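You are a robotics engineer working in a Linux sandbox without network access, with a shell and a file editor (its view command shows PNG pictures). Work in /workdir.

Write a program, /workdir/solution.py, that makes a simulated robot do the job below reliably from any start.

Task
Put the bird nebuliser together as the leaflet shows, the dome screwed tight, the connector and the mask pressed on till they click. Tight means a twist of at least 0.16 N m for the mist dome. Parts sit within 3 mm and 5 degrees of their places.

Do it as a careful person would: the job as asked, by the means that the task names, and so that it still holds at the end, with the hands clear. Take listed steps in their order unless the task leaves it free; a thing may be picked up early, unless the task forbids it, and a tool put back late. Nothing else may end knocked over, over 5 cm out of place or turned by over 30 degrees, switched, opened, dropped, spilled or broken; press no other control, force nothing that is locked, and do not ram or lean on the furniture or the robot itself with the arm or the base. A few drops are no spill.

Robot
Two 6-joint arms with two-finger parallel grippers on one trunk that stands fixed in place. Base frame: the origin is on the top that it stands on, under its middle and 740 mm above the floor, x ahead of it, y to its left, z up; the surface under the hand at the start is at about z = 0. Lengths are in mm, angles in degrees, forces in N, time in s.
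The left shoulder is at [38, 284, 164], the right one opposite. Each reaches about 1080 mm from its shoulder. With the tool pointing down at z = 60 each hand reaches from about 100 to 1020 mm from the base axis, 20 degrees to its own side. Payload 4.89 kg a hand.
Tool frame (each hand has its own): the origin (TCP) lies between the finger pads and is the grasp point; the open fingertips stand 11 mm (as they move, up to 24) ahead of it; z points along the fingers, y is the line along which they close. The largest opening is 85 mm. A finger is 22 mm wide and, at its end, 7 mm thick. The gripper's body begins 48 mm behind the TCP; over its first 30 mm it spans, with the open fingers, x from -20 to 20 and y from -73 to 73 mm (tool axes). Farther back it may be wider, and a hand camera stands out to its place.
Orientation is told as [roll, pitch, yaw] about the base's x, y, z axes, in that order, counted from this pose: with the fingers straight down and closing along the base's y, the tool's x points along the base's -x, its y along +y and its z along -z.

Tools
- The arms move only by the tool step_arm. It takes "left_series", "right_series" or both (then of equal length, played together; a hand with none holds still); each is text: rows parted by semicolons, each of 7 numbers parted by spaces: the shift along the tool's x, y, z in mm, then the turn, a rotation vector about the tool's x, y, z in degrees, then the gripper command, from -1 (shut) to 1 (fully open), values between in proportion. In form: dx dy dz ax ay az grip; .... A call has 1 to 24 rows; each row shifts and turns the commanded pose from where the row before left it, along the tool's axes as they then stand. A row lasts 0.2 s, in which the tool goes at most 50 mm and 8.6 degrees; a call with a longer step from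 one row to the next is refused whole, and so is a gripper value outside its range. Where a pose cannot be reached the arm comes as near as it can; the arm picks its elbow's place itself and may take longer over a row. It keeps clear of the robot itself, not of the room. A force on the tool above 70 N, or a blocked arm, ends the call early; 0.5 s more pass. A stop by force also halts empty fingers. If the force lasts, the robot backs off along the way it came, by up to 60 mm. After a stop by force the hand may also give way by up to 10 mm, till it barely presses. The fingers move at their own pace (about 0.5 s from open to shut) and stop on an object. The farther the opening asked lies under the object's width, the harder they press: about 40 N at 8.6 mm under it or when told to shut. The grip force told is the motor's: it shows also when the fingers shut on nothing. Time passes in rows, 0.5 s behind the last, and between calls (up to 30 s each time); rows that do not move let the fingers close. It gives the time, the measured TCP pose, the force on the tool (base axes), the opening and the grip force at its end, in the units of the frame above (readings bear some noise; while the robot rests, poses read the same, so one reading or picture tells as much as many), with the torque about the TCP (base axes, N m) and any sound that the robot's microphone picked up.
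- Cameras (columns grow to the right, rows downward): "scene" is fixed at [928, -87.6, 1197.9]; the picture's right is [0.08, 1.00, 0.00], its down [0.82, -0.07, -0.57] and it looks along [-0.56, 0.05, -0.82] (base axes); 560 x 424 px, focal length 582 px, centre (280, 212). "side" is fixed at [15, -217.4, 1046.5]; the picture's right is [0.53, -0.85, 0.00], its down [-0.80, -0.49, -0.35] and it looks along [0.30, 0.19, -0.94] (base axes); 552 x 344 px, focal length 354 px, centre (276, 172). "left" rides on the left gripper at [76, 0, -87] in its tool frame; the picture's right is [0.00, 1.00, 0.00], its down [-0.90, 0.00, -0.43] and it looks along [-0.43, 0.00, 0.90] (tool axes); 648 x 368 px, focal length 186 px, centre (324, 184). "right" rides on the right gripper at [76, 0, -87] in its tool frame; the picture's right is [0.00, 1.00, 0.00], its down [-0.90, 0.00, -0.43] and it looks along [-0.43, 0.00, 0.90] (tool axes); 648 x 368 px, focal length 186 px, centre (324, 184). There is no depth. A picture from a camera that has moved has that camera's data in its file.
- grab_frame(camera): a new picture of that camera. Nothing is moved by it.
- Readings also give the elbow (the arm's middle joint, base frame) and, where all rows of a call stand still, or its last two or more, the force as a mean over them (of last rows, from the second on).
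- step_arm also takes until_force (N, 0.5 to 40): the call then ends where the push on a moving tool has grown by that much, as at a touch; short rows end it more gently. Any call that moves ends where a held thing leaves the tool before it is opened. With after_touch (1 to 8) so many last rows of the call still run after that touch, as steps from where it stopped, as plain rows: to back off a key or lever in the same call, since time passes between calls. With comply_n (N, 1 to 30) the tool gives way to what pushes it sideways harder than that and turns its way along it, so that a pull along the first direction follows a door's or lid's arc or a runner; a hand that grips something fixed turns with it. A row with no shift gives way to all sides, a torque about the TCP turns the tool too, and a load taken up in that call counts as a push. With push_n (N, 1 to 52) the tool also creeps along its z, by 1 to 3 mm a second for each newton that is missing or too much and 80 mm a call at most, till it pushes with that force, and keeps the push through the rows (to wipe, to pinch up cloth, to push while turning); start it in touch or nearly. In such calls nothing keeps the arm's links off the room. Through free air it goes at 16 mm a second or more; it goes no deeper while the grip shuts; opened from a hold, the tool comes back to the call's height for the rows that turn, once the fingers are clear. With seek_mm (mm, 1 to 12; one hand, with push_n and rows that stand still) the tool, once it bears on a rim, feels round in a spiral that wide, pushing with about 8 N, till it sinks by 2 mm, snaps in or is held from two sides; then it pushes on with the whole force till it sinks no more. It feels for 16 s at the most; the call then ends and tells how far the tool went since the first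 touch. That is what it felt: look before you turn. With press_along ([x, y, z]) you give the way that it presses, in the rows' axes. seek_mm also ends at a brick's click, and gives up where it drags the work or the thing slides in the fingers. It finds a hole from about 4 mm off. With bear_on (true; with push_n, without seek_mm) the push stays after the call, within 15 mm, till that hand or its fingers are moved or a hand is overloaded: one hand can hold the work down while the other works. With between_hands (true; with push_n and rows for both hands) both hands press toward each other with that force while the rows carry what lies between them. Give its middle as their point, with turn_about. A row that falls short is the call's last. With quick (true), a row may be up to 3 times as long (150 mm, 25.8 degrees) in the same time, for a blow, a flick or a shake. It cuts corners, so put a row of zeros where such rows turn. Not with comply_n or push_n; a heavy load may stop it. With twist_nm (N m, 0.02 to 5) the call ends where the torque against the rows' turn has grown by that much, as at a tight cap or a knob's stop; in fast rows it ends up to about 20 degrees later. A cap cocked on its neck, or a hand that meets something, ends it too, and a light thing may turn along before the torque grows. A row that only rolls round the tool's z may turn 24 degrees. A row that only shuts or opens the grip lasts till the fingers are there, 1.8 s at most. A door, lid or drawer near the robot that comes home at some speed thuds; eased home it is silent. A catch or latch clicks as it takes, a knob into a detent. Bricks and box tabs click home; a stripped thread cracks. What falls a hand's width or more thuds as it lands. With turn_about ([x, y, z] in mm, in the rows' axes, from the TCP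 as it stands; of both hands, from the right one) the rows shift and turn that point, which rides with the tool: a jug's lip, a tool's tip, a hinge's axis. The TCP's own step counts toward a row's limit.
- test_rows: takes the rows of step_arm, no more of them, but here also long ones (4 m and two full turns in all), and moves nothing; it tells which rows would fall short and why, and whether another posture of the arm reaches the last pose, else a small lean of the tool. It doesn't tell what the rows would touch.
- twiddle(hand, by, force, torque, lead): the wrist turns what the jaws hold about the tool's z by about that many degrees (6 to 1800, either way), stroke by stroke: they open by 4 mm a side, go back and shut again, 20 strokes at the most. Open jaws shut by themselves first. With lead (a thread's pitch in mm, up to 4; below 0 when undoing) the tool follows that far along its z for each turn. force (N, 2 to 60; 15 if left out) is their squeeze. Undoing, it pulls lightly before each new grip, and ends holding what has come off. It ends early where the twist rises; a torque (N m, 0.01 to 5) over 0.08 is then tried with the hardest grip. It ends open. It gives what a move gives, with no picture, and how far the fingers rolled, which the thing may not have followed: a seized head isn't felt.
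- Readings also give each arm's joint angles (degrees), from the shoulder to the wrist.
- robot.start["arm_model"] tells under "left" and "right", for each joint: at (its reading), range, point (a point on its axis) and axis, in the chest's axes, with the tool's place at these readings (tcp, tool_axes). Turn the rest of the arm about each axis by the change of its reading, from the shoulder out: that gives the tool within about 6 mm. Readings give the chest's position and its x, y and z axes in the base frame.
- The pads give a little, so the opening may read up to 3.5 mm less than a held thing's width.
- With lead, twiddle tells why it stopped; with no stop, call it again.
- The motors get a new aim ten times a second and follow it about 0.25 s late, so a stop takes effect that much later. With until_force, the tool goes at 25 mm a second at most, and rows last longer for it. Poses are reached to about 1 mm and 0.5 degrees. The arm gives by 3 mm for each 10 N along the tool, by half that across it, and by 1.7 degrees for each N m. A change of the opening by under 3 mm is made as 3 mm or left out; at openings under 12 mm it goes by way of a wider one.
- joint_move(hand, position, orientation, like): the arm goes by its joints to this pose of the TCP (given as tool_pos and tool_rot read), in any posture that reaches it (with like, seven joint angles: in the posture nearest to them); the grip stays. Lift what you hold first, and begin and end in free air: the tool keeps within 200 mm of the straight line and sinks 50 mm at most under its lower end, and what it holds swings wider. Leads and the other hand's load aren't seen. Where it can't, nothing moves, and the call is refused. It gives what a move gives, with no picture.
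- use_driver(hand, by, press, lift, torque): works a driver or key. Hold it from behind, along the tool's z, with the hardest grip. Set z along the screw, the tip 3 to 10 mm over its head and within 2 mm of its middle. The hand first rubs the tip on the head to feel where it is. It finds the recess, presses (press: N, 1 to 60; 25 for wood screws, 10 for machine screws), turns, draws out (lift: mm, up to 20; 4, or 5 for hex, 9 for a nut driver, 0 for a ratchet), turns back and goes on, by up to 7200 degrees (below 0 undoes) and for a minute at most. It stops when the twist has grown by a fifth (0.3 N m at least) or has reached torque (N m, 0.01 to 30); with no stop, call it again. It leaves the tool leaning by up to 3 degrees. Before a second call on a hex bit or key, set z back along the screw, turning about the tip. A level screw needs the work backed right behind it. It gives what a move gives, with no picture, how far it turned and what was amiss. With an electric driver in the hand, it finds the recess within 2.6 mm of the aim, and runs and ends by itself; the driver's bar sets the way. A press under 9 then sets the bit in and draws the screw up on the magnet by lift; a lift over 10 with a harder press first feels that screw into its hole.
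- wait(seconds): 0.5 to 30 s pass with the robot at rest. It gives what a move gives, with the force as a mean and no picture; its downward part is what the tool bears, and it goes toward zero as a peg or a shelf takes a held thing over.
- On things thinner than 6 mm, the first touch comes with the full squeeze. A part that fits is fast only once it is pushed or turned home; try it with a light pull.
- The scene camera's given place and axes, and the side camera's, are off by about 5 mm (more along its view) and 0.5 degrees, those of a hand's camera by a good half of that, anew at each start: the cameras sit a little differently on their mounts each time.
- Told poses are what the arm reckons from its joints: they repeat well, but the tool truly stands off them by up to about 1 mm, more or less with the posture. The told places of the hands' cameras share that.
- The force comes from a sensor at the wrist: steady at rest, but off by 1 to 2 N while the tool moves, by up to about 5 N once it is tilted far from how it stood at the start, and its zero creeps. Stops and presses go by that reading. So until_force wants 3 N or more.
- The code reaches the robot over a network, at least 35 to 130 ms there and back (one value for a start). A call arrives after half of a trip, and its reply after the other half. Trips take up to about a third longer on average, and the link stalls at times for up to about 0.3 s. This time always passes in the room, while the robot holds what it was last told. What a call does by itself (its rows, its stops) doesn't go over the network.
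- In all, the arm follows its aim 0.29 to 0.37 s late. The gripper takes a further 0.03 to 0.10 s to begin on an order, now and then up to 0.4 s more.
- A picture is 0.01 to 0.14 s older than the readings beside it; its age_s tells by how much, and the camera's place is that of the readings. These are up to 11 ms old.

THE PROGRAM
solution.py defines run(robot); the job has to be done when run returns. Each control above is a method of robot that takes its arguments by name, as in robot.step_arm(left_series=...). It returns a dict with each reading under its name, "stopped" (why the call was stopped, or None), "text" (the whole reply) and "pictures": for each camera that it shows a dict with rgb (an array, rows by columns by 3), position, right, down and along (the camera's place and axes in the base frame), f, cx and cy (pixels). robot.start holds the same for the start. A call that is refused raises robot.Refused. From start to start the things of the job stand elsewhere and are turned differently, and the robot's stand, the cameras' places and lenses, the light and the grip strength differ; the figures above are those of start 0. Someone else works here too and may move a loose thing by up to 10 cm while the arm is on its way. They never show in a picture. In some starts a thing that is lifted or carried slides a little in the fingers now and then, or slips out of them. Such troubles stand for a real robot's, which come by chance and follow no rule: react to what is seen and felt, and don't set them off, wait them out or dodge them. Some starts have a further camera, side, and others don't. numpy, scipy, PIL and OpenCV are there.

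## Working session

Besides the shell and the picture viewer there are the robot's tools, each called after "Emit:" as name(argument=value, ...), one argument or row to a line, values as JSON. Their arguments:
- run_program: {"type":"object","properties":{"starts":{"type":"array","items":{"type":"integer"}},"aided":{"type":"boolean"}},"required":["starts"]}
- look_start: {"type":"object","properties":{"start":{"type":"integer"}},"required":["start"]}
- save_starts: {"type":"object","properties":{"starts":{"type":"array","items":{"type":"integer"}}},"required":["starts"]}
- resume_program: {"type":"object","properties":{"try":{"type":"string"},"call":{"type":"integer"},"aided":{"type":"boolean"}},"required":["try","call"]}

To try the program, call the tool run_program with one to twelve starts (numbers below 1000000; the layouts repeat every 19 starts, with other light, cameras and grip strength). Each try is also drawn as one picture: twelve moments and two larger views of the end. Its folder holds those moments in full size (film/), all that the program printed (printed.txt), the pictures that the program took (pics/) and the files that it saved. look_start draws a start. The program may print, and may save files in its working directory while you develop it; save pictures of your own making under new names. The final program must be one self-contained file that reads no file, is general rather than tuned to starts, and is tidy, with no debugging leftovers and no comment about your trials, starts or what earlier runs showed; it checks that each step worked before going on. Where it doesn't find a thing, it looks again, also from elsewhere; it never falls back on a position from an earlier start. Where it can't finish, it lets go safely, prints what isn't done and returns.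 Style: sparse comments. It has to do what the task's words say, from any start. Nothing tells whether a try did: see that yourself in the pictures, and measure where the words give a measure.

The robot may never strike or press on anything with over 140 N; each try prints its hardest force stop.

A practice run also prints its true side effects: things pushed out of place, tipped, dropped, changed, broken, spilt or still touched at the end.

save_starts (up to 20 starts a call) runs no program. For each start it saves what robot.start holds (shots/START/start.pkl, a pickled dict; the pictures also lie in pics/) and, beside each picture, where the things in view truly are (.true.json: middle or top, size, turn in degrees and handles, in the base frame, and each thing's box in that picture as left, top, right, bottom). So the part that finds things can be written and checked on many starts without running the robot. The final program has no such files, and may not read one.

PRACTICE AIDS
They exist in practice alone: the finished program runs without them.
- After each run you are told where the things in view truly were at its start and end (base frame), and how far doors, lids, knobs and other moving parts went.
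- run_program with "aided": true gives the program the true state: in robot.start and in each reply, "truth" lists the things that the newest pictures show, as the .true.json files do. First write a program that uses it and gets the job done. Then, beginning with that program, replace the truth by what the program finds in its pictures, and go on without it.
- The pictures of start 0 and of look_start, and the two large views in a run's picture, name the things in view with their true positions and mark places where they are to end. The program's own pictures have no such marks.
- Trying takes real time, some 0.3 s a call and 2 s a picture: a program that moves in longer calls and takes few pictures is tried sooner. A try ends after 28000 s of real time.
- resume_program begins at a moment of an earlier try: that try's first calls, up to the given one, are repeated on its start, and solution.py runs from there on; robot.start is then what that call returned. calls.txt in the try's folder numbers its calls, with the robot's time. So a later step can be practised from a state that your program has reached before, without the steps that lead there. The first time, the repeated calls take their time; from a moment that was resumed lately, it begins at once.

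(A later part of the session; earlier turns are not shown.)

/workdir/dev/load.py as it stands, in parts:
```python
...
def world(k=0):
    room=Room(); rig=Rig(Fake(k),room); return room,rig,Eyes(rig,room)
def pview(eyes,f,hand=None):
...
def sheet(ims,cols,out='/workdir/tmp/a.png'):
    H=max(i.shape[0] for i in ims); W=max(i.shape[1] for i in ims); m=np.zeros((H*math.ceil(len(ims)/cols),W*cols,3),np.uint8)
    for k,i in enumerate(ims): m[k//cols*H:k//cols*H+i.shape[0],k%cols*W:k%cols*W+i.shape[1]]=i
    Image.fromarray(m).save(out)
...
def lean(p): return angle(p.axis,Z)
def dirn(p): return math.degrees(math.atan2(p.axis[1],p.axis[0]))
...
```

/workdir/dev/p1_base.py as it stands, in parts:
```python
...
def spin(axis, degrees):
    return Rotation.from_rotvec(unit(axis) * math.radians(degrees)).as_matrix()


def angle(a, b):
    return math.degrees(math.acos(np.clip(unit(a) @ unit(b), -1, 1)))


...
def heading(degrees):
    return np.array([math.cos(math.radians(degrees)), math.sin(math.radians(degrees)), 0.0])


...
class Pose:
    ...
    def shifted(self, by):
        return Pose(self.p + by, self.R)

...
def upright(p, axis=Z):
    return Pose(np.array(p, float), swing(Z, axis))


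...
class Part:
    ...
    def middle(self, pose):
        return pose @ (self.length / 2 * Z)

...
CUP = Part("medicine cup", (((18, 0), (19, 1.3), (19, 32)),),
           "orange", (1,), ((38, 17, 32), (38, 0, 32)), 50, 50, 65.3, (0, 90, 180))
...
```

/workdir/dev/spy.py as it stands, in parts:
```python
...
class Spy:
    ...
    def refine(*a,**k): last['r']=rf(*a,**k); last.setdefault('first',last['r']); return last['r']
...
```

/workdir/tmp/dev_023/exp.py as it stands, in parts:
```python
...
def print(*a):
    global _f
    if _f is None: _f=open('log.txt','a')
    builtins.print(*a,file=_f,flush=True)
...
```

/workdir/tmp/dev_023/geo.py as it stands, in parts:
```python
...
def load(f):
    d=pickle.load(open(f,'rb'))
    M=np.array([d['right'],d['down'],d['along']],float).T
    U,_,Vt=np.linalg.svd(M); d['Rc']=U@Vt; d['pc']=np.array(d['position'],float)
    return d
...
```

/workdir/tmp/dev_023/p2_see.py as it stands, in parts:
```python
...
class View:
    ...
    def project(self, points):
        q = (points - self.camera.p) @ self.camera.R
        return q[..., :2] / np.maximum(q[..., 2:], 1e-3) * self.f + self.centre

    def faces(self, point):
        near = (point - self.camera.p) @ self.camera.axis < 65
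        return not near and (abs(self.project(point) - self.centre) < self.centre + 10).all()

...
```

```bash
cd /workdir; cat dev/build.py dev/spy.py dev/load.py dev/last.sh dev/brief.sh tmp/drop.py; cat dev/mc.py
```

```text
import sys
src=''.join(open('/workdir/dev/%s.py'%f).read().rstrip('\n')+'\n\n' for f in ('p1_base','p3_arm','p2_see','p4_rig','p5_plan','p6_eyes','p7_job')).rstrip('\n')+'\n'
if 'final' not in sys.argv:
    src+='''

import sys; sys.path.insert(0,'/workdir/dev')
import spy as _spy
_run = run
def run(robot):
    robot = _spy.instrument(globals(), robot)
'''+(open(sys.argv[1]).read() if len(sys.argv)>1 else '    _run(robot)\n')
open('/workdir/solution.py','w').write(src)
compile(src,'solution.py','exec'); print(len(src.splitlines()),'lines')
"""Development harness: logs calls, saves pictures with state and truth, logs fits."""
import pickle,time,builtins,math,numpy as np
np.set_printoptions(precision=2,suppress=True,linewidth=250)
F=None; T0=time.time()
def log(*a):
    global F
    if F is None: F=open('log.txt','a')
    builtins.print(*a,file=F,flush=True)
def short(t):
    if not t: return ''
    return 'UF' if 'changed by as much as was asked' in t else t[:200]
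class Spy:
    def __init__(s,robot,G):
        s.r=robot; s.start=robot.start; s.Refused=robot.Refused; s.n=0; s.pic=0; s.state=robot.start; s.G=G; s.job=None; s.truth={}; s.lastpic=None; s.drops=0
    def inject(s,f,k):
        j=s.job; h=j and j.hold
        if not h or len(k)>1 or h.hand+'_series' not in k or j.rig.asked[h.hand]>0 or h.part.name[-4:] not in s.which: return f(**k)
        rows=k[h.hand+'_series'].split(';'); u=s.rng.uniform()
        near=np.linalg.norm((j.rig.pose(h.hand).p-j.room.unit.p)[:2])<40
        if u>(s.pstack if near else s.prate*min(len(rows),12)/12) or np.linalg.norm([float(a) for a in rows[0].split()[:6]])<1: return f(**k)
        n=s.rng.integers(0,len(rows))+1; s.drops-=1; key=h.hand+'_series'
        if near: rows=['%.1f %.1f 0 0 %.1f 0 -1'%tuple(s.rng.normal(0,1,3)*[3,3,3])]; n=1
        f(**{key:';'.join(rows[:n])}); f(**{key:'0 0 0 0 0 0 %.2f'%min(1,(h.width+14)/42.5-1)}); r=dict(f(**{key:'0 0 0 0 0 0 -1'}))
        log('!!! dropped',h.part.name,'at',r[h.hand+'_tool_pos'],r[h.hand+'_tool_rot'],r[h.hand+'_grip_width']); r['stopped']='the held thing left the tool'; return r
    def __getattr__(s,name):
        f=getattr(s.r,name)
        def call(**k):
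            s.n+=1
            try: r=s.inject(f,k) if name=='step_arm' and s.drops else f(**k)
            except s.Refused as e: log('#%d REFUSED'%s.n,name,e); raise
            if name=='grab_frame':
                cam=k['camera']; d=dict(r['pictures'][cam]); d['state']={a:b for a,b in s.state.items() if a not in('pictures','text')}; d['truth']=r.get('truth'); d['hand']=cam
                j=s.job; P=lambda p:None if p is None else (p.p,p.R)
                if j: d['job']=dict(unit=P(j.room.unit),leaflet=P(j.room.leaflet),loose={a.name:P(b) for a,b in j.room.loose.items()},fitted={a.name:P(b) for a,b in j.room.fitted.items()},mount={h:P(m) for h,m in j.eyes.mount.items()},lens={h:P(m) for h,m in j.eyes.lens.items()},grey=dict(j.eyes.grey),neck=dict(j.neck),hold=j.hold and (j.hold.part.name,P(j.hold.pose),j.hold.width))
                s.pic+=1; pickle.dump(d,open('v%03d.pkl'%s.pic,'wb')); s.truth={t['name']:t for t in r.get('truth') or []}
                log('#%d pic v%03d %s'%(s.n,s.pic,cam))
            elif name=='test_rows':
                if 'every row is in reach' not in r['text']: log('#%d test_rows'%s.n,r['text'][:260].replace('\n',' '))
            else:
                s.state=r
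                extra={a:r[a] for a in r if not a.startswith(('left_','right_','chest','stopped')) and 'joints allow' not in a and a not in('time','text','pictures','truth')}
                if name!='wait' or extra or r.get('stopped'):
                    h=k.get('hand') or ('left' if 'left_series' in k else 'right')
                    o={a:b for a,b in k.items() if not a.endswith('series') and a not in('hand','press_along')}
                    log('#%d t%.0f'%(s.n,r['time']),name[:4],h[0],o or '',r[h+'_tool_pos'],r[h+'_tool_rot'],'F',r.get(h+'_mean force',r[h+'_ft_force']),'w',r[h+'_grip_width'],r[h+'_gripper_force'],short(r['stopped']),extra or '')
            return r
        return call
def instrument(G,robot):
    spy=Spy(robot,G); angle=G['angle']; Z=G['Z']
    def P(part,p): return 'None' if p is None else '%s lean %.1f dir %.0f'%(part.middle(p),angle(p.axis,Z),math.degrees(math.atan2(p.axis[1],p.axis[0])))
    def tr(part):
        t=spy.truth.get(part.name); return ' TRUE %s tilt %s yaw %s z %s'%(t['centre'],t['tilt'],t['yaw'],t['foot_top_z']) if t else ''
    def wrap(owner,name,after):
        f=owner[name] if isinstance(owner,dict) else getattr(owner,name)
        def g(*a,**k):
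            t=time.time(); r=f(*a,**k); m=after(r,*a,**k)
            if m: log('   ',name,m,'(%.1fs)'%(time.time()-t))
            return r
        owner.__setitem__(name,g) if isinstance(owner,dict) else setattr(owner,name,g)
    J=G['Job']; R=G['Rotation']
    wrap(J,'__init__',lambda r,j,rb:setattr(spy,'job',j))
    wrap(G,'identify',lambda r,part,*a,**k:'%s %.2f %s%s'%(part.name[-6:],r[0],P(part,r[1]),tr(part)) if r[1] is not None or part.name in spy.truth else '')
    wrap(G,'calibrate',lambda r,*a:'mount %s %s unit %s yaw %.2f share %.2f'%(r[0].p,R.from_matrix(r[0].R).as_rotvec(degrees=True),r[1].p,math.degrees(math.atan2(r[1].R[1,0],r[1].R[0,0])),r[2]))
    wrap(G,'best_place',lambda r,*a:'%s yaw %.1f score %.2f'%(r[0].p,math.degrees(math.atan2(r[0].R[1,0],r[0].R[0,0])),r[1]))
    wrap(G,'in_hand',lambda r,part,held,view,*a:'%s moved %s turn %.1f share %.2f -> %s%s'%(part.name[-6:],r[0].p-held.p,R.from_matrix(r[0].R@held.R.T).as_rotvec(degrees=True)[1],r[1],P(part,view.tool@r[0]),tr(part)))
    rf=G['refine']; last={}
    def refine(*a,**k): last['r']=rf(*a,**k); last.setdefault('first',last['r']); return last['r']
    G['refine']=refine
    fo=J.follow
    def follow(j,part,*a):
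        b=j.room.loose[part]; last.pop('first',None)
        try: return fo(j,part,*a)
        finally: r=last['first']; log('    follow %s %.2f shift %s %s%s'%(part.name[-6:],r[1],part.middle(r[0])-part.middle(b),P(part,r[0]),tr(part)))
    J.follow=follow
    wrap(J,'sits',lambda r,j,hand,part,*a,**k:'%s %s off %s lean %.1f share %.2f%s'%(part.name[-6:],r,last['r'][0].p-j.neck[hand]-part.seat*Z,angle(last['r'][0].axis,Z),last['r'][1],tr(part)))
    wrap(J,'reach_for',lambda m,*a:'%s seats %s w %s score %.1f grasp %s %s release %s %s'%(m.hand,m.seats,m.width,m.score,m.grasp.p,m.grasp.axis,m.release.p,m.release.axis))
    wrap(J,'level',lambda r,*a:'%.1f'%r if last.get('l')!=round(r,1) and not last.__setitem__('l',round(r,1)) else '')
    wrap(G['Rig'],'travel',lambda r,rig,h,g:'' if r else 'NO WAY %s %s %s'%(h,g.p,g.axis))
    def pr(*a): builtins.print(*a); log('>>>',*a,'[%.0fs]'%(time.time()-T0))
    G['print']=pr
    return spy
import pickle,sys,time,glob,os
for f in ('p1_base','p3_arm','p2_see','p4_rig','p5_plan','p6_eyes','p7_job'): exec(compile(open('/workdir/dev/%s.py'%f).read(),'/workdir/dev/%s.py'%f,'exec'))
from PIL import Image
class Fake:
    Refused=Exception
    def __init__(s,k=0): s.start=pickle.load(open('/workdir/shots/%d/start.pkl'%k,'rb'))
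def world(k=0):
    room=Room(); rig=Rig(Fake(k),room); return room,rig,Eyes(rig,room)
def pview(eyes,f,hand=None):
    d=pickle.load(open(f,'rb')); eyes.rig.state=d['state']
    hand=hand or d.get('hand') or min(HANDS,key=lambda h:np.linalg.norm(np.array(d['state'][h+'_tool_pos'])-d['position']))
    j=d.get('job')
    if j:
        P=lambda t:None if t is None else Pose(*t); N={p.name:p for p in PARTS}; room=eyes.room
        room.unit,room.leaflet=P(j['unit']),P(j['leaflet']); room.loose={N[a]:P(b) for a,b in j['loose'].items()}; room.fitted={N[a]:P(b) for a,b in j['fitted'].items()}
        eyes.mount={h:P(m) for h,m in j['mount'].items()}; eyes.lens={h:P(m) for h,m in j['lens'].items()}; eyes.grey=dict(j['grey'])
    v=eyes.view(hand,d); v.raw=d; v.neck=j and j['neck'].get(hand); v.hold=j and j['hold'] and (N[j['hold'][0]],P(j['hold'][1])); v.truth={t['name']:t for t in d.get('truth') or []}; v.hand=hand; return v
def show(v,items=(),scale=2,masks=True,crop=None):
    im=cv2.resize(v.raw['rgb'],None,fx=scale,fy=scale,interpolation=cv2.INTER_CUBIC)
    if masks:
        for m,c in ((v.hidden,(255,0,255)),(v.case,(0,255,255))):
            cs,_=cv2.findContours(cv2.resize(m.astype(np.uint8),None,fx=scale,fy=scale,interpolation=0),cv2.RETR_LIST,cv2.CHAIN_APPROX_NONE); cv2.drawContours(im,cs,-1,c,1)
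    for part,pose in items:
        for u in v.project(pose@outline(part,pose,v)[0]):
            x,y=np.round((u+.5)*scale-.5).astype(int)
            if 0<=x<im.shape[1] and 0<=y<im.shape[0]: im[y,x]=(255,0,0) if part is not CUP else (0,0,255)
    if crop: im=im[crop[1]*scale:crop[3]*scale,crop[0]*scale:crop[2]*scale]
    return im
def sheet(ims,cols,out='/workdir/tmp/a.png'):
    H=max(i.shape[0] for i in ims); W=max(i.shape[1] for i in ims); m=np.zeros((H*math.ceil(len(ims)/cols),W*cols,3),np.uint8)
    for k,i in enumerate(ims): m[k//cols*H:k//cols*H+i.shape[0],k%cols*W:k%cols*W+i.shape[1]]=i
    Image.fromarray(m).save(out)
def leaflet_truth(truth):
    t=[t for t in truth if t['name']=='leaflet' and t['centre'][0]<700][0]; R=spin(Z,t['yaw']+90); return Pose(np.array(t['centre'])*[1,1,0]-R@(96.5*X),R)
def yaw(p): return math.degrees(math.atan2(p.R[1,0],p.R[0,0]))
def lean(p): return angle(p.axis,Z)
def dirn(p): return math.degrees(math.atan2(p.axis[1],p.axis[0]))
np.set_printoptions(precision=2,suppress=True,linewidth=200)
def dots(v,part,pose,scale=4,crop=None,reach=2,floor=-99):
    pts,ns=outline(part,pose,v); uv=v.project(pose@pts); tg,ok=v.edges(part.tint,uv,ns,reach); sh=v.open_at(uv,v.fingers)&((pose@pts)[:,2]>floor)
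    if crop is None: c=(uv.min(0)+uv.max(0))/2; crop=np.r_[c-80,c+80].astype(int)
    im=cv2.resize(cv2.warpAffine(v.raw['rgb'],np.float32([[1,0,-crop[0]],[0,1,-crop[1]]]),(int(crop[2]-crop[0]),int(crop[3]-crop[1]))),None,fx=scale,fy=scale,interpolation=cv2.INTER_CUBIC)
    q=lambda u:tuple(np.round((u-crop[:2]+.5)*scale-.5).astype(int).tolist())
    for u,t,o,s in zip(uv,tg,ok,sh):
        if s: cv2.circle(im,q(u),1,(0,255,0) if o and np.linalg.norm(t-u)<1 else (255,255,0) if o else (255,0,0),-1)
        if s and o: cv2.line(im,q(u),q(t),(255,0,255),1)
    return im
def plot(groups,title='',size=420):
    allv=np.concatenate([g for g,_ in groups if len(g)]); lo,hi=allv.min(0),allv.max(0); im=np.full((size,size,3),255,np.uint8)
    q=lambda v:(int(30+(v[0]-lo[0])/(hi[0]-lo[0])*(size-40)),int(size-20-(v[1]-lo[1])/(hi[1]-lo[1])*(size-40)))
    for ax in (0,1):
        st=10**math.floor(math.log10((hi[ax]-lo[ax])/2)); st*=2 if (hi[ax]-lo[ax])/st>10 else 1
        for t in np.arange(math.ceil(lo[ax]/st)*st,hi[ax],st):
            a,b=lo.copy(),hi.copy(); a[ax]=b[ax]=t; cv2.line(im,q(a),q(b),(220,220,220),1); x,y=q(a); cv2.putText(im,'%g'%t,(x-10,y+14) if ax==0 else (0,y+4),0,0.35,(0,0,0))
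    for g,c in groups:
        for v in g: cv2.circle(im,q(v),1,c,-1)
    cv2.putText(im,title,(40,14),0,0.5,(0,0,0)); return im
#!/bin/bash
cut -c1-${2:-330} $(ls -d /workdir/runs/* | sort -V | tail -${1:-1} | head -1)/log.txt
#!/bin/bash
# brief.sh RUNPREFIX [pattern]
for d in $(ls -d /workdir/runs/$1* | sort -V); do echo "== $d"; grep -E "${2:->>>|sits|in_hand|reach_for|NO WAY|test_rows|heard|REFUSED|twid}" $d/log.txt | cut -c1-${3:-200}; done
    robot.rng=np.random.default_rng(int(abs(robot.start['left_tool_pos'][0])*10+abs(robot.start['right_tool_pos'][1])*7+robot.start['pictures']['left']['rgb'].sum()%1000))
    robot.drops=4; robot.prate=0.35; robot.pstack=0.15; robot.which=(' cup','ffle','dome','ctor','mask')
    _run(robot)
exec(open('/workdir/dev/load.py').read())
def layouts():
    f='/workdir/dev/layouts.pkl'
    if not os.path.exists(f):
        L={}
        for k in range(19):
            room,rig,eyes=world(k); d=glob.glob('/workdir/runs/01[78]_start%d'%k)[0]
            vs=[pview(eyes,'%s/%s_%s.pkl'%(d,a,h),h) for a in ('sv','sw') for h in HANDS]
            u=find_compressor(vs); T={}
            for v in vs+[pview(eyes,'%s/up_%s.pkl'%(d,h),h) for h in HANDS]: T.update({t['name']:t for t in v.raw['truth'] if t['name']!='leaflet' or t['centre'][0]<700})
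            lf=leaflet_truth(list(T.values()))
            L[k]=dict(unit=np.array([round((u.p[0]-28)/50)*50+28,round((u.p[1]-10)/50)*50+10,0.]),leaflet=(lf.p,lf.R),parts={n:(t['centre'],t['yaw'],t['tilt']) for n,t in T.items()}); print(k,u.p,L[k]['unit'],yaw(u))
        pickle.dump(L,open(f,'wb'))
    return pickle.load(open(f,'rb'))
def setup(k,L):
    room,rig,eyes=world(k); l=L[k]; room.unit=upright(l['unit']); room.leaflet=Pose(*l['leaflet'])
    for p in PARTS:
        c,y,t=l['parts'][p.name]; room.loose[p]=p.resting(c,heading(y) if t>45 else Z)
    rig.pose=lambda h:PARKED[h]
    return room,rig,Planner(rig,room)
def simulate(room,rig,pl,part):
    out=[]
    for stage in range(4):
        pose=room.loose[part]; t=time.time()
        for n,m in enumerate(pl.moves(part,pose)):
            arm=rig.arms[m.hand]
            if next(rig.routes(m.hand,arm.joints(PARKED[m.hand]),m.grasp.shifted(-BACK_OFF*m.grasp.axis),hand_points(min(m.width+m.slack,85)),45),None): break
        else: return out+['NO GRIP']
        held=m.grasp.inv()@pose; del room.loose[part]
        goal=m.release.shifted((room.top()+16-part.seat)*Z if m.seats else 35*Z)
        way=next(rig.routes(m.hand,arm.joints(m.grasp.shifted(BACK_OFF*Z)),goal,np.concatenate([hand_points(m.width),held@part.points()]),30),None)
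        sight=angle(m.grasp@[76,0,-87]-part.middle(pose),pose.axis)
        out.append('%s%s%s w%.0f s%.0f t%.0f/%.0f v%.0f %.1fs%s'%(m.hand[0],'D' if m.seats else 'S','*'*n,m.width,m.slack,angle(m.grasp.axis,-Z),angle(m.release.axis,-Z),sight,time.time()-t,'' if way else ' NOWAY'))
        if m.seats: return out
        p=m.release@held; l=min(part.rests,key=lambda r:abs(r-lean(p)))
        room.loose[part]=part.resting(part.middle(p),spin(np.cross(Z,p.axis)+1e-6*X,l)@Z)
    return out+['LOOP']
def scatter(room,rig,part,rng,far=100,leans=None,gap=8):
    p0=room.loose[part]; solids=room.solids(part)+MAST+[rod(b*[1,1,0],b,80) for b in (a.base*a.flip for a in rig.arms.values())]
    while True:
        c=part.middle(p0)+heading(rng.uniform(0,360))*rng.uniform(.3,1)*far
        pose=part.resting(c,spin(heading(rng.uniform(0,360)),rng.choice(leans) if leans else lean(p0))@Z)
        if min(s(pose@part.points()).min() for s in solids)>gap: room.loose[part]=pose; return min(s(pose@part.points()).min() for s in solids)
if __name__=='__main__':
    L=layouts(); mode=sys.argv[1]; rng=np.random.default_rng(int(sys.argv[2]) if len(sys.argv)>2 else 0)
    for k in range(19):
        room,rig,pl=setup(k,L)
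        for part in PARTS:
            g=None
            if mode=='move': g=scatter(room,rig,part,rng)
            if mode=='drop':
                room.loose[part]=upright(room.unit.p+rng.normal(0,40,3)); g=scatter(room,rig,part,rng,160,part.rests,1)
            p=room.loose[part]
            if mode!='base' or part in (DOME,CONNECTOR) or 1: r=simulate(room,rig,pl,part)
            print(k,part.name[-4:],part.middle(p).round(),'lean %.0f dir %.0f'%(lean(p),dirn(p)),'gap %.0f'%g if g else '',' | '.join(r),flush=True)
            room.loose.pop(part,None); room.fitted[part]=upright(room.unit.p+part.seat*Z)
```

```bash
cd /workdir; ls runs | sed 's/_start.*//' | sort | uniq -c | tail -12; for d in runs/02[1-6]*; do grep -H -E "left the tool|slipped|has left" $d/log.txt | grep -v ">>>" | head -5 | cut -c1-260; done | grep -v "^runs/026" | head -40
```

```text
      1 015
      1 016
     10 017
      9 018
      1 019
      1 020
      1 021
      6 022
     12 023
     12 024
      4 025
     12 026
runs/021_start1/log.txt:#294 t522 step l  [327.8, 59.8, 244.7] [0.0, -0.3, -30.1] F [-0.2, 0.1, -0.3] w 31.9 0.0 stopped in row 3 (left hand): the held thing left the tool; the commanded pose is now the measured one 
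runs/022_start0/log.txt:#289 t462 step r  [328.4, -39.9, 234.6] [-0.2, 0.3, 30.1] F [-0.1, 0.7, 0.7] w 32.5 0.0 stopped in row 2 (right hand): the held thing left the tool; the commanded pose is now the measured one 
runs/022_start5/log.txt:#268 t461 step l  [328.1, 60.7, 247.5] [-0.3, -0.2, -30.2] F [0.3, -0.4, 0.1] w 32.4 0.1 stopped in row 3 (left hand): the held thing left the tool; the commanded pose is now the measured one 
runs/023_start10/log.txt:#184 t228 step r  [364.7, -182.7, 93.5] [0.1, 40.2, -179.9] F [0.5, -1.9, 1.0] w 0.0 5.8 stopped in row 4 (right hand): the held thing left the tool; the commanded pose is now the measured one 
runs/023_start10/log.txt:#303 t493 step l  [228.8, -141.8, 91.0] [0.3, -57.4, -60.3] F [-0.5, -0.3, -0.8] w 0.0 28.4 stopped in row 12 (left hand): the held thing left the tool; the commanded pose is now the measured one {'heard': 'thud'}
runs/023_start11/log.txt:#332 t538 step l  [227.2, 59.9, 253.8] [0.0, 0.2, -60.0] F [-0.1, 0.5, -0.6] w 32.5 0.0 stopped in row 3 (left hand): the held thing left the tool; the commanded pose is now the measured one 
runs/023_start13/log.txt:#183 t231 step l  [291.1, 197.0, 176.7] [0.2, 40.0, -150.0] F [-1.2, -0.1, 1.7] w 0.0 27.3 stopped in row 5 (left hand): the held thing left the tool; the commanded pose is now the measured one 
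runs/023_start13/log.txt:#341 t539 step r  [228.4, -39.9, 238.8] [-0.2, 0.3, 60.0] F [-0.4, 1.0, 0.6] w 32.5 0.0 stopped in row 2 (right hand): the held thing left the tool; the commanded pose is now the measured one 
runs/023_start15/log.txt:#316 t507 step l  [327.9, 59.8, 247.0] [0.1, 0.1, -29.9] F [0.0, -0.3, -1.0] w 32.5 0.1 stopped in row 3 (left hand): the held thing left the tool; the commanded pose is now the measured one 
runs/023_start2/log.txt:#285 t466 step r  [327.7, -39.4, 243.9] [0.1, 0.1, 30.3] F [0.3, 0.5, 0.3] w 32.3 0.1 stopped in row 3 (right hand): the held thing left the tool; the commanded pose is now the measured one 
runs/023_start6/log.txt:#389 t628 step r  [228.9, 8.9, 258.9] [0.0, 0.1, 60.2] F [-0.2, 0.2, -0.5] w 32.4 0.0 stopped in row 4 (right hand): the held thing left the tool; the commanded pose is now the measured one 
runs/023_start8/log.txt:#311 t500 step r  [328.4, 60.0, 240.1] [0.0, 0.3, 60.0] F [-0.2, 0.1, 0.2] w 32.5 0.1 stopped in row 3 (right hand): the held thing left the tool; the commanded pose is now the measured one grep: runs/024_start20/log.txt: No such file or directory
grep: runs/024_start23/log.txt: No such file or directory
grep: runs/024_start25/log.txt: No such file or directory
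grep: runs/024_start26/log.txt: No such file or directory
grep: runs/024_start28/log.txt: No such file or directory
grep: runs/024_start29/log.txt: No such file or directory
grep: runs/024_start30/log.txt: No such file or directory
grep: runs/024_start31/log.txt: No such file or directory
grep: runs/024_start33/log.txt: No such file or directory
grep: runs/024_start35/log.txt: No such file or directory
grep: runs/024_start36/log.txt: No such file or directory
grep: runs/024_start37/log.txt: No such file or directory
```

```bash
cd /workdir; bash dev/brief.sh 026 '>>>|!!!' 170
```

```text
== /workdir/runs/026_start38
!!! dropped medicine cup at [429.2, 89.8, 119.2] [0.3, 0.1, 0.0] 0.0
>>> Trying again: the held thing left the tool. [135s]
>>> Trying again: no clear way with the medicine cup. [229s]
!!! dropped medicine cup at [433.7, 126.3, 124.7] [0.0, 0.0, 29.0] 0.0
>>> Trying again: the held thing left the tool. [288s]
!!! dropped medicine cup at [384.0, 26.9, 173.0] [-0.2, 0.1, -65.3] 0.0
>>> Trying again: the held thing left the tool. [361s]
!!! dropped medicine cup at [425.5, 32.2, 66.8] [0.0, 0.1, 0.1] 0.0
>>> Trying again: the held thing left the tool. [425s]
>>> Trying again: stopped in row 8 (left hand): the held thing left the tool. [495s]
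>>> The medicine cup is in place. [608s]
>>> The mist baffle is in place. [641s]
>>> The mist dome is in place. [789s]
>>> The ribbed connector is in place. [842s]
>>> The beak mask is in place. [890s]
== /workdir/runs/026_start39
>>> The medicine cup is in place. [169s]
!!! dropped mist baffle at [278.9, -2.7, 143.3] [-0.1, 0.4, 43.9] 0.0
>>> Trying again: the held thing left the tool. [214s]
>>> Trying again: no hand can get at the mist baffle. [271s]
>>> Trying again: no hand can get at the mist baffle. [288s]
>>> Trying again: no hand can get at the mist baffle. [309s]
>>> Trying again: no hand can get at the mist baffle. [329s]
>>> Trying again: no hand can get at the mist baffle. [347s]
>>> Trying again: no hand can get at the mist baffle. [364s]
>>> Trying again: no hand can get at the mist baffle. [382s]
>>> Trying again: no hand can get at the mist baffle. [398s]
>>> Trying again: no hand can get at the mist baffle. [416s]
>>> Stopped: the mist baffle could not be fitted. [416s]
>>> Not done: mist baffle, mist dome, ribbed connector, beak mask [416s]
== /workdir/runs/026_start40
>>> Trying again: the medicine cup is not where it was. [160s]
>>> The medicine cup is in place. [217s]
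>>> The mist baffle is in place. [269s]
>>> The mist dome is in place. [514s]
!!! dropped ribbed connector at [414.8, 327.1, 154.1] [0.0, 40.0, -108.1] 0.0
>>> Trying again: the held thing left the tool. [554s]
>>> The ribbed connector is in place. [639s]
>>> The beak mask is in place. [684s]
== /workdir/runs/026_start41
>>> The medicine cup is in place. [187s]
>>> The mist baffle is in place. [250s]
>>> The mist dome is in place. [475s]
!!! dropped ribbed connector at [317.1, 203.7, 164.5] [2.3, 8.7, -20.8] 0.0
>>> Trying again: the held thing left the tool. [543s]
!!! dropped ribbed connector at [541.2, 390.8, 138.5] [-0.1, 35.0, 160.8] 0.0
>>> Trying again: the held thing left the tool. [595s]
>>> The ribbed connector is in place. [705s]
>>> Trying again: stopped in row 14 (right hand): the held thing left the tool. [733s]
>>> Trying again: the beak mask is not to be seen. [906s]
>>> Trying again: the beak mask is not to be seen. [1080s]
>>> Trying again: the beak mask is not to be seen. [1240s]
>>> Trying again: the beak mask is not to be seen. [1418s]
>>> Trying again: the beak mask is not to be seen. [1601s]
>>> Trying again: the beak mask is not to be seen. [1743s]
>>> Trying again: the beak mask is not to be seen. [1908s]
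>>> Trying again: the beak mask is not to be seen. [2098s]
>>> Trying again: the beak mask is not to be seen. [2275s]
>>> Stopped: the beak mask could not be fitted. [2275s]
>>> Not done: beak mask [2275s]
== /workdir/runs/026_start42
>>> Trying again: the medicine cup is not where it was. [144s]
!!! dropped medicine cup at [269.1, 161.3, 122.1] [-0.3, -0.2, -26.0] 0.0
>>> Trying again: the held thing left the tool. [192s]
>>> The medicine cup is in place. [283s]
>>> The mist baffle is in place. [335s]
!!! dropped mist dome at [352.4, -229.7, 117.0] [-0.1, 50.3, 53.6] 0.0
>>> Trying again: the held thing left the tool. [370s]
!!! dropped mist dome at [340.4, -206.8, 221.8] [0.1, -0.1, 2.7] 0.0
>>> Trying again: the held thing left the tool. [442s]
!!! dropped mist dome at [336.0, -17.4, 201.3] [0.0, -0.2, 38.0] 0.0
>>> Trying again: the held thing left the tool. [554s]
>>> The mist dome is in place. [711s]
>>> The ribbed connector is in place. [802s]
>>> The beak mask is in place. [856s]
== /workdir/runs/026_start43
>>> Trying again: the medicine cup is not where it was. [152s]
>>> The medicine cup is in place. [216s]
>>> The mist baffle is in place. [274s]
>>> The mist dome is in place. [471s]
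>>> The ribbed connector is in place. [618s]
>>> The beak mask is in place. [678s]
== /workdir/runs/026_start44
!!! dropped medicine cup at [188.9, 281.1, 57.0] [0.1, -11.7, 135.0] 0.0
>>> Trying again: the held thing left the tool. [171s]
!!! dropped medicine cup at [180.0, 271.8, 96.4] [-0.2, -12.1, 120.1] 0.0
>>> Trying again: the held thing left the tool. [256s]
>>> The medicine cup is in place. [355s]
!!! dropped mist baffle at [340.7, -193.3, 63.3] [0.0, -0.1, 15.1] 0.0
>>> Trying again: the held thing left the tool. [390s]
!!! dropped mist baffle at [341.0, -193.1, 78.1] [0.0, -0.2, 14.8] 0.0
>>> Trying again: the held thing left the tool. [462s]
>>> Trying again: the mist baffle does not go in. [660s]
>>> Trying again: the mist baffle does not go in. [787s]
>>> Trying again: the mist baffle does not go in. [905s]
>>> Trying again: the mist baffle does not go in. [1035s]
>>> Trying again: the mist baffle does not go in. [1164s]
>>> Trying again: the mist baffle does not go in. [1288s]
>>> Trying again: stopped in row 10 (left hand): the held thing left the tool. [1323s]
>>> Trying again: stopped in row 4 (right hand): the held thing left the tool. [1381s]
>>> Stopped: the mist baffle could not be fitted. [1381s]
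>>> Not done: mist baffle, mist dome, ribbed connector, beak mask [1381s]
== /workdir/runs/026_start45
>>> The medicine cup is in place. [183s]
>>> The mist baffle is in place. [242s]
>>> The mist dome is in place. [430s]
!!! dropped ribbed connector at [242.4, 126.9, 202.4] [-17.5, 33.0, 25.7] 0.0
>>> Trying again: the held thing left the tool. [474s]
>>> The ribbed connector is in place. [591s]
>>> The beak mask is in place. [649s]
== /workdir/runs/026_start46
!!! dropped medicine cup at [345.1, 81.7, 170.5] [0.1, 0.1, -33.9] 0.0
>>> Trying again: the held thing left the tool. [165s]
>>> The medicine cup is in place. [264s]
!!! dropped mist baffle at [357.1, -62.2, 135.7] [-0.2, 0.0, 32.6] 0.0
>>> Trying again: the held thing left the tool. [306s]
>>> The mist baffle is in place. [390s]
!!! dropped mist dome at [465.6, 46.7, 151.3] [-14.1, 30.1, 53.9] 0.0
>>> Trying again: the held thing left the tool. [426s]
!!! dropped mist dome at [320.5, 54.1, 144.2] [-0.7, -59.6, 40.0] 21.6
>>> Trying again: the held thing left the tool. [527s]
>>> Trying again: the mist dome is not to be seen. [684s]
>>> Trying again: the mist dome is not to be seen. [836s]
>>> Trying again: the mist dome is not to be seen. [987s]
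>>> Trying again: the mist dome is not where it was. [1101s]
>>> Trying again: the mist dome is not where it was. [1157s]
>>> Trying again: the mist dome is not to be seen. [1286s]
>>> Trying again: the mist dome is not where it was. [1373s]
>>> Trying again: the mist dome is not where it was. [1503s]
>>> Stopped: the mist dome could not be fitted. [1503s]
>>> Not done: mist dome, ribbed connector, beak mask [1503s]
== /workdir/runs/026_start47
!!! dropped medicine cup at [276.2, 12.5, 121.6] [0.1, 2.3, -43.9] 0.0
>>> Trying again: the held thing left the tool. [179s]
>>> Trying again: the medicine cup is not where it was. [259s]
>>> Trying again: the medicine cup is not where it was. [290s]
!!! dropped medicine cup at [271.9, 6.6, 196.8] [0.3, -62.9, 39.7] 0.0
>>> Trying again: the held thing left the tool. [342s]
!!! dropped medicine cup at [288.4, 30.5, 128.0] [0.1, 0.4, -8.0] 0.0
>>> Trying again: the held thing left the tool. [411s]
>>> Trying again: the medicine cup is not where it was. [477s]
!!! dropped medicine cup at [282.7, 14.0, 121.8] [0.0, -1.0, 10.9] 0.0
>>> Trying again: the held thing left the tool. [562s]
>>> Trying again: the medicine cup is not where it was. [642s]
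>>> Trying again: the medicine cup is not where it was. [720s]
>>> Trying again: the medicine cup is not where it was. [739s]
>>> Stopped: the medicine cup could not be fitted. [739s]
>>> Not done: medicine cup, mist baffle, mist dome, ribbed connector, beak mask [739s]
== /workdir/runs/026_start48
!!! dropped medicine cup at [425.0, 145.8, 171.2] [0.0, 0.1, 0.1] 0.0
>>> Trying again: the held thing left the tool. [160s]
>>> The medicine cup is in place. [257s]
>>> The mist baffle is in place. [317s]
!!! dropped mist dome at [331.5, -184.5, 93.2] [-0.2, 5.1, 16.2] 0.0
>>> Trying again: the held thing left the tool. [354s]
!!! dropped mist dome at [340.1, -185.5, 76.9] [-0.5, 4.8, 14.3] 24.1
>>> Trying again: the held thing left the tool. [426s]
!!! dropped mist dome at [366.7, -289.2, 79.1] [0.0, -5.0, 14.1] 0.0
>>> Trying again: the held thing left the tool. [527s]
>>> The mist dome is in place. [678s]
>>> The ribbed connector is in place. [737s]
>>> The beak mask is in place. [799s]
== /workdir/runs/026_start55
>>> The medicine cup is in place. [169s]
!!! dropped mist baffle at [92.2, 51.3, 101.6] [-0.1, -12.0, -135.0] 0.0
>>> Trying again: the held thing left the tool. [215s]
!!! dropped mist baffle at [71.6, 134.3, 177.4] [0.1, -19.7, -105.1] 0.0
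>>> Trying again: the held thing left the tool. [283s]
!!! dropped mist baffle at [104.0, 201.3, 93.6] [0.2, -11.9, 59.9] 0.0
>>> Trying again: the held thing left the tool. [347s]
>>> The mist baffle is in place. [430s]
!!! dropped mist dome at [222.5, 4.3, 146.8] [0.2, -39.8, 44.9] 21.9
>>> Trying again: the held thing left the tool. [517s]
>>> Trying again: the mist dome is not to be seen. [666s]
>>> Trying again: the mist dome is not to be seen. [797s]
>>> Trying again: the fingers met something on their way to the mist dome. [876s]
>>> Trying again: the mist dome is not to be seen. [989s]
>>> Trying again: the mist dome is not where it was. [1068s]
>>> Trying again: the mist dome is not to be seen. [1196s]
>>> Trying again: the mist dome is not where it was. [1265s]
>>> Trying again: the mist dome is not to be seen. [1410s]
>>> Trying again: the mist dome is not where it was. [1453s]
>>> Stopped: the mist dome could not be fitted. [1453s]
>>> Not done: mist dome, ribbed connector, beak mask [1453s]
```

```bash
cd /workdir; cat > tmp/t.py <<'E'
exec(open('/workdir/dev/load.py').read())
room,rig,eyes=world(0)
ims=[]
for s,ns,name in ((38,(21,22),'medicine cup'),(44,(29,30,102),'medicine cup'),(46,(21,22),'medicine cup'),(47,(22,23,44,45,56),'medicine cup'),(41,(69,70,71,72),'beak mask'),(46,(58,59),'mist dome'),(55,(58,59),'mist dome')):
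    for n in ns:
        v=pview(eyes,'/workdir/runs/026_start%d/v%03d.pkl'%(s,n)); t=v.truth.get(name)
        if not t: print(s,n,'not in view'); continue
        c=v.project(np.array(t['centre'])); print(s,n,t['centre'],t['tilt'],t['yaw'],c.round())
        im=cv2.resize(cv2.warpAffine(v.raw['rgb'],np.float32([[1,0,50-c[0]],[0,1,50-c[1]]]),(100,100)),None,fx=3,fy=3,interpolation=cv2.INTER_CUBIC)
        cv2.putText(im,'%d/%d t%.0f'%(s,n,t['tilt']),(4,16),0,0.55,(255,0,0),1); ims.append(im)
sheet(ims,5)
E
python3 tmp/t.py
```

```text
38 21 [403.0, 117.0, 19.0] 90 -137.0 [286.  99.]
38 22 [403.0, 117.0, 19.0] 90 -137.0 [469.  99.]
44 29 [122.0, 288.0, 19.0] 90 76.0 [ 403. -154.]
44 30 [122.0, 288.0, 19.0] 90 76.0 [ 748. -151.]
44 102 [229.0, 10.0, 66.0] 180 115.0 [186. -29.]
46 21 [401.0, 277.0, 19.0] 90 -171.0 [357.  95.]
46 22 [401.0, 277.0, 19.0] 90 -171.0 [546.  96.]
47 22 [277.0, 11.0, 78.0] 93 -155.0 [194.  17.]
47 23 [277.0, 11.0, 78.0] 93 -155.0 [472.  16.]
47 44 [266.0, 58.0, 66.0] 0 -96.0 [227.   8.]
47 45 [266.0, 58.0, 66.0] 0 -96.0 [503.   5.]
47 56 [276.0, 8.0, 74.0] 30 178.0 [468.  15.]
41 69 [210.0, -174.0, 30.0] 180 -46.0 [341. -48.]
41 70 [210.0, -174.0, 30.0] 180 -46.0 [ 58. -45.]
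41 71 [210.0, -174.0, 30.0] 180 -46.0 [166. 124.]
41 72 [210.0, -174.0, 30.0] 180 -46.0 [334. 122.]
46 58 [328.0, 60.0, 100.0] 0 -134.0 [490.  61.]
46 59 [328.0, 60.0, 100.0] 0 -134.0 [231.  61.]
55 58 [228.0, 10.0, 100.0] 0 -134.0 [500. -45.]
55 59 [228.0, 10.0, 100.0] 0 -134.0 [165. -35.]
```

View /workdir/tmp/a.png

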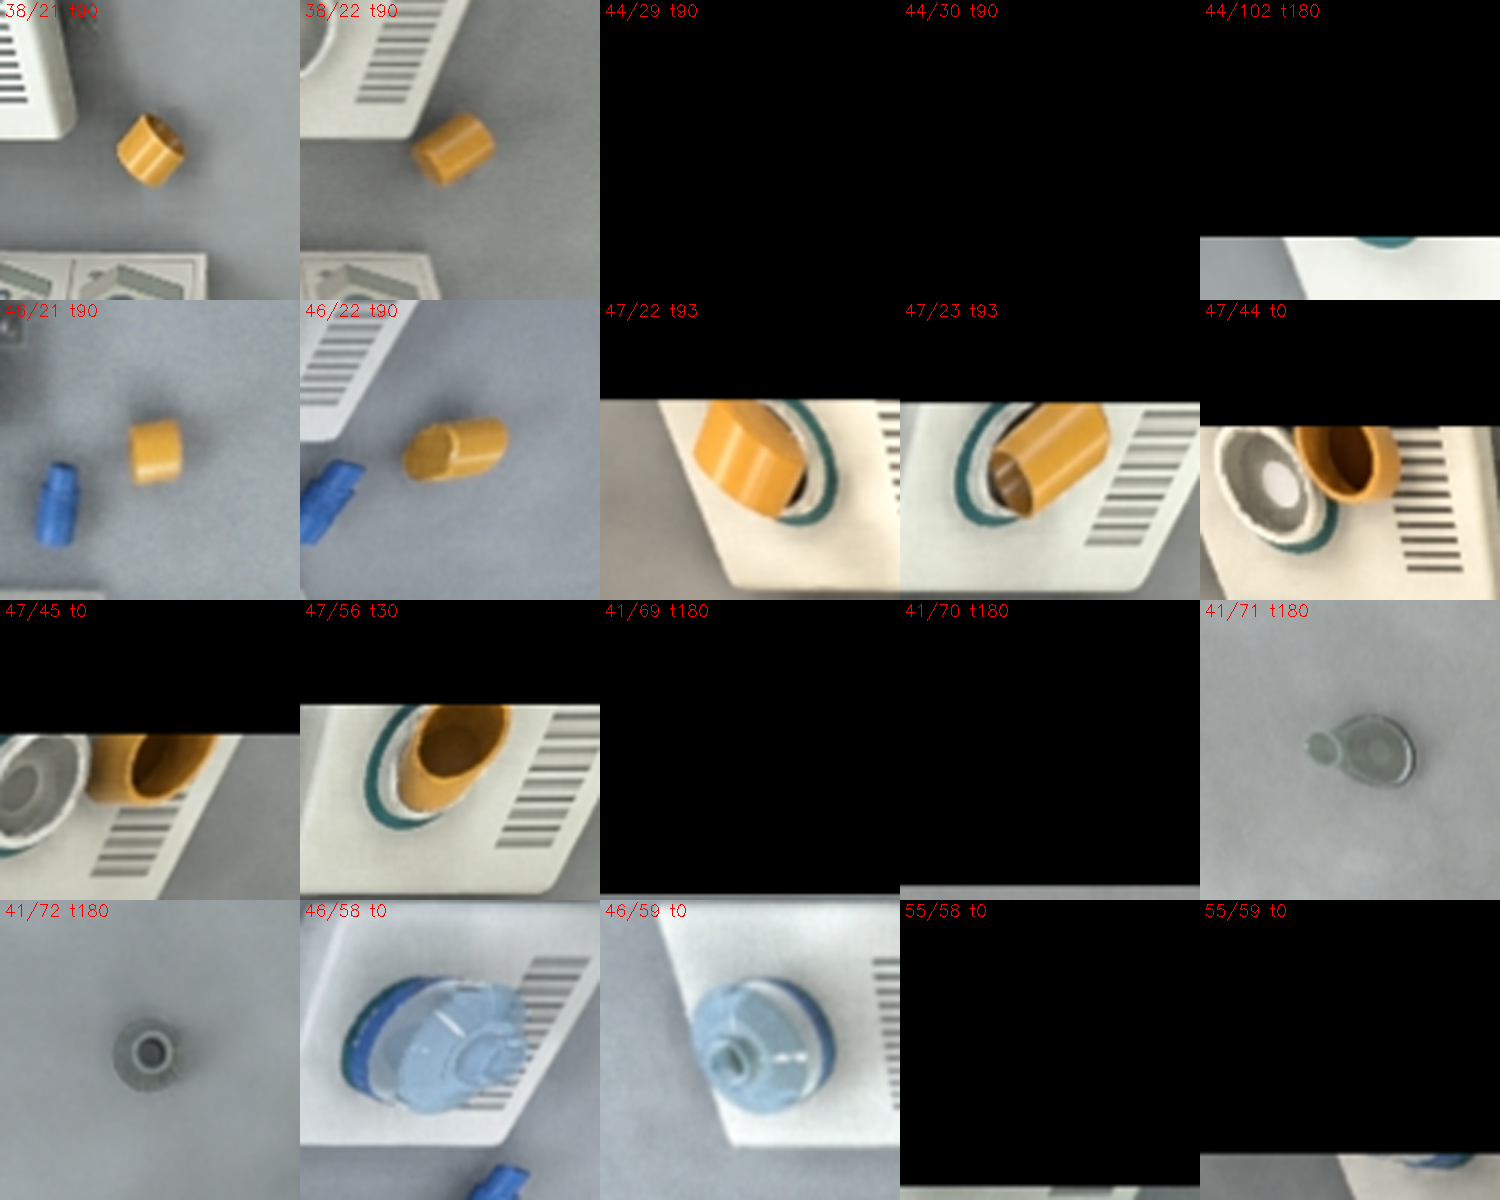

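```bash
cd /workdir; cat > tmp/t.py <<'E'
exec(open('/workdir/dev/load.py').read())
room,rig,eyes=world(0)
rows=[];ims=[]
for d in sorted(glob.glob('/workdir/runs/026_start*'))+sorted(glob.glob('/workdir/runs/023_start*')):
    seen=0
    for f in sorted(glob.glob(d+'/v*.pkl')):
        raw=pickle.load(open(f,'rb')); T={t['name']:t for t in raw.get('truth') or []}; t=T.get('medicine cup')
        if not t or raw['job']['unit'] is None: continue
        if 'mist baffle' in raw['job']['fitted'] or (raw['job']['hold'] and raw['job']['hold'][0]!='medicine cup'): continue
        c=np.array(t['centre']); eye=np.array(raw['position'])
        if np.linalg.norm(eye-c)>330: continue
        ax=spin(np.cross(Z,heading(t['yaw'])),t['tilt'])@Z
        if t['tilt']<5:
            seen+=1
            if seen>8: continue
        v=pview(eyes,f); pose=upright(c-16*ax,ax)
        if not v.faces(c): continue
        pose,share=refine(CUP,[v],lambda x:pose.shifted(x),(1.5,1.5,1.5),(4,2,2))
        opn=angle(eye-c,ax)<90; end=pose@((32 if opn else 0)*Z); a=angle(eye-end,ax if opn else -ax)
        if a>75 or share<0.4: continue
        rows.append((f,opn,a,t['tilt'],pose.p,pose.R))
pickle.dump(rows,open('/workdir/tmp/cups.pkl','wb')); print(len(rows),sum(r[1] for r in rows))
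sel=[r for r in rows if r[3]>5]
for f,opn,a,tilt,p,R in sorted(sel,key=lambda r:(r[1],r[2])):
    v=pview(eyes,f); pose=Pose(p,R); c=v.project(CUP.middle(pose)); s=120/(45*v.f/((CUP.middle(pose)-v.camera.p)@v.camera.axis))*0.8
    im=cv2.warpAffine(v.raw['rgb'],np.float32([[s,0,80-s*c[0]],[0,s,80-s*c[1]]]),(160,160),flags=cv2.INTER_CUBIC)
    cv2.putText(im,'%s/%s %s %.0f'%(f.split('start')[1][:2],f[-7:-4],'O' if opn else 'C',a),(2,12),0,0.45,(255,0,0),1); ims.append(im)
sheet(ims,9)
E
python3 tmp/t.py
```

```text
143 136
```

View /workdir/tmp/a.png

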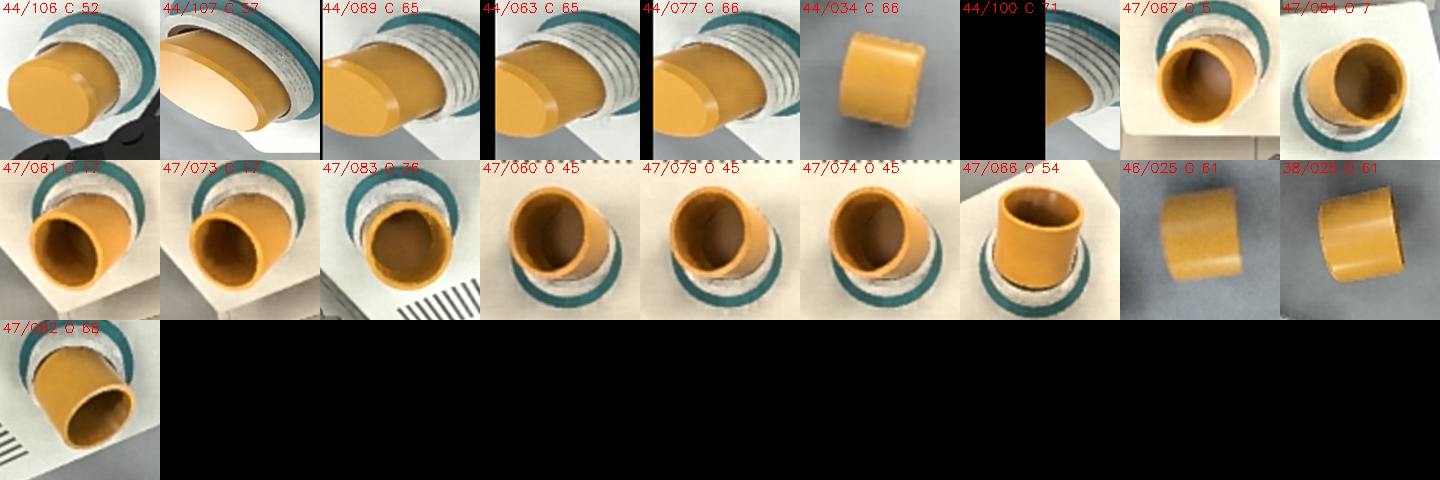

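```bash
cd /workdir; cat > tmp/t.py <<'E'
exec(open('/workdir/dev/load.py').read())
room,rig,eyes=world(0)
for d in sorted(glob.glob('/workdir/runs/026_start*')):
    last=None
    for f in sorted(glob.glob(d+'/v*.pkl')):
        raw=pickle.load(open(f,'rb')); T={t['name']:t for t in raw.get('truth') or []}; t=T.get('medicine cup')
        if not t or not 60<t['tilt']<120: continue
        l=raw['job']['loose'].get('medicine cup')
        print(f[-16:],t['centre'],t['tilt'],t['yaw'],{k:t[k] for k in t if k not in('centre','tilt','yaw','name','box')} if t!=last and 0 else '', l and (CUP.middle(Pose(*l)).round(),round(lean(Pose(*l))),round(dirn(Pose(*l)))),'dist %.0f'%np.linalg.norm(np.array(raw['position'])-t['centre']),raw['job']['hold'] and 'HELD')
print(t)
E
python3 tmp/t.py
```

```text
start38/v021.pkl [403.0, 117.0, 19.0] 90 -137.0  None dist 449 None
start38/v022.pkl [403.0, 117.0, 19.0] 90 -137.0  None dist 543 None
start38/v023.pkl [403.0, 117.0, 19.0] 90 -137.0  None dist 517 None
start38/v024.pkl [403.0, 117.0, 19.0] 90 -137.0  None dist 600 None
start38/v025.pkl [403.0, 117.0, 19.0] 90 -137.0  (array([402., 117.,  19.]), 90, -47) dist 190 None
start38/v026.pkl [403.0, 117.0, 19.0] 90 -137.0  (array([402., 117.,  19.]), 90, -47) dist 190 None
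start38/v027.pkl [403.0, 117.0, 19.0] 90 -137.0  (array([403., 117.,  19.]), 90, 133) dist 178 None
start38/v028.pkl [403.0, 117.0, 19.0] 90 -137.0  (array([403., 116.,  19.]), 90, 133) dist 129 None
start44/v029.pkl [122.0, 288.0, 19.0] 90 76.0  None dist 464 None
start44/v030.pkl [122.0, 288.0, 19.0] 90 76.0  None dist 666 None
start44/v031.pkl [122.0, 288.0, 19.0] 90 76.0  None dist 692 None
start44/v032.pkl [122.0, 288.0, 19.0] 90 76.0  None dist 500 None
start44/v033.pkl [122.0, 288.0, 19.0] 90 76.0  (array([122., 286.,  19.]), 90, -14) dist 248 None
start44/v034.pkl [122.0, 288.0, 19.0] 90 76.0  (array([122., 286.,  19.]), 90, -14) dist 248 None
start44/v035.pkl [122.0, 288.0, 19.0] 90 76.0  (array([121., 288.,  19.]), 90, -13) dist 182 None
start44/v036.pkl [122.0, 288.0, 19.0] 90 76.0  (array([121., 288.,  19.]), 90, -13) dist 133 None
start46/v021.pkl [401.0, 277.0, 19.0] 90 -171.0  None dist 448 None
start46/v022.pkl [401.0, 277.0, 19.0] 90 -171.0  None dist 648 None
start46/v023.pkl [401.0, 277.0, 19.0] 90 -171.0  None dist 697 None
start46/v024.pkl [401.0, 277.0, 19.0] 90 -171.0  None dist 515 None
start46/v025.pkl [401.0, 277.0, 19.0] 90 -171.0  (array([401., 278.,  19.]), 90, 98) dist 191 None
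start46/v026.pkl [401.0, 277.0, 19.0] 90 -171.0  (array([401., 278.,  19.]), 90, 98) dist 192 None
start46/v027.pkl [401.0, 277.0, 19.0] 90 -171.0  (array([400., 277.,  19.]), 90, 98) dist 182 None
start46/v028.pkl [401.0, 277.0, 19.0] 90 -171.0  (array([400., 277.,  19.]), 90, 99) dist 132 None
start47/v022.pkl [277.0, 11.0, 78.0] 93 -155.0  None dist 412 None
start47/v023.pkl [277.0, 11.0, 78.0] 93 -155.0  None dist 422 None
start47/v024.pkl [277.0, 11.0, 78.0] 93 -155.0  None dist 464 None
start47/v025.pkl [277.0, 11.0, 78.0] 93 -155.0  None dist 472 None
start47/v026.pkl [277.0, 11.0, 78.0] 93 -155.0  (array([279.,   5.,  69.]), 90, 133) dist 179 None
start47/v027.pkl [277.0, 11.0, 78.0] 93 -155.0  (array([279.,   5.,  69.]), 90, 133) dist 185 None
start47/v028.pkl [277.0, 11.0, 78.0] 93 -155.0  (array([278.,  16.,  69.]), 90, -48) dist 176 None
start47/v029.pkl [277.0, 11.0, 78.0] 93 -155.0  (array([273.,  13.,  69.]), 90, -47) dist 182 None
start47/v030.pkl [277.0, 11.0, 78.0] 93 -155.0  (array([273.,  13.,  69.]), 90, -47) dist 185 None
start47/v031.pkl [277.0, 11.0, 78.0] 93 -155.0  (array([284.,   8.,  69.]), 90, -48) dist 176 None
start47/v032.pkl [277.0, 11.0, 78.0] 93 -155.0  (array([274.,  14.,  69.]), 90, -48) dist 183 None
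start47/v033.pkl [277.0, 11.0, 78.0] 93 -155.0  (array([274.,  14.,  69.]), 90, -48) dist 183 None
start47/v034.pkl [277.0, 11.0, 78.0] 93 -155.0  (array([278.,   7.,  69.]), 90, -49) dist 170 None
start47/v035.pkl [277.0, 11.0, 78.0] 93 -155.0  (array([276.,  12.,  69.]), 90, -47) dist 120 None
{'name': 'medicine cup', 'centre': [228.0, 10.0, 66.0], 'size': [38.0, 38.0, 32.0], 'yaw': -164.0, 'tilt': 0, 'foot_top_z': [50.0, 82.0]}
```

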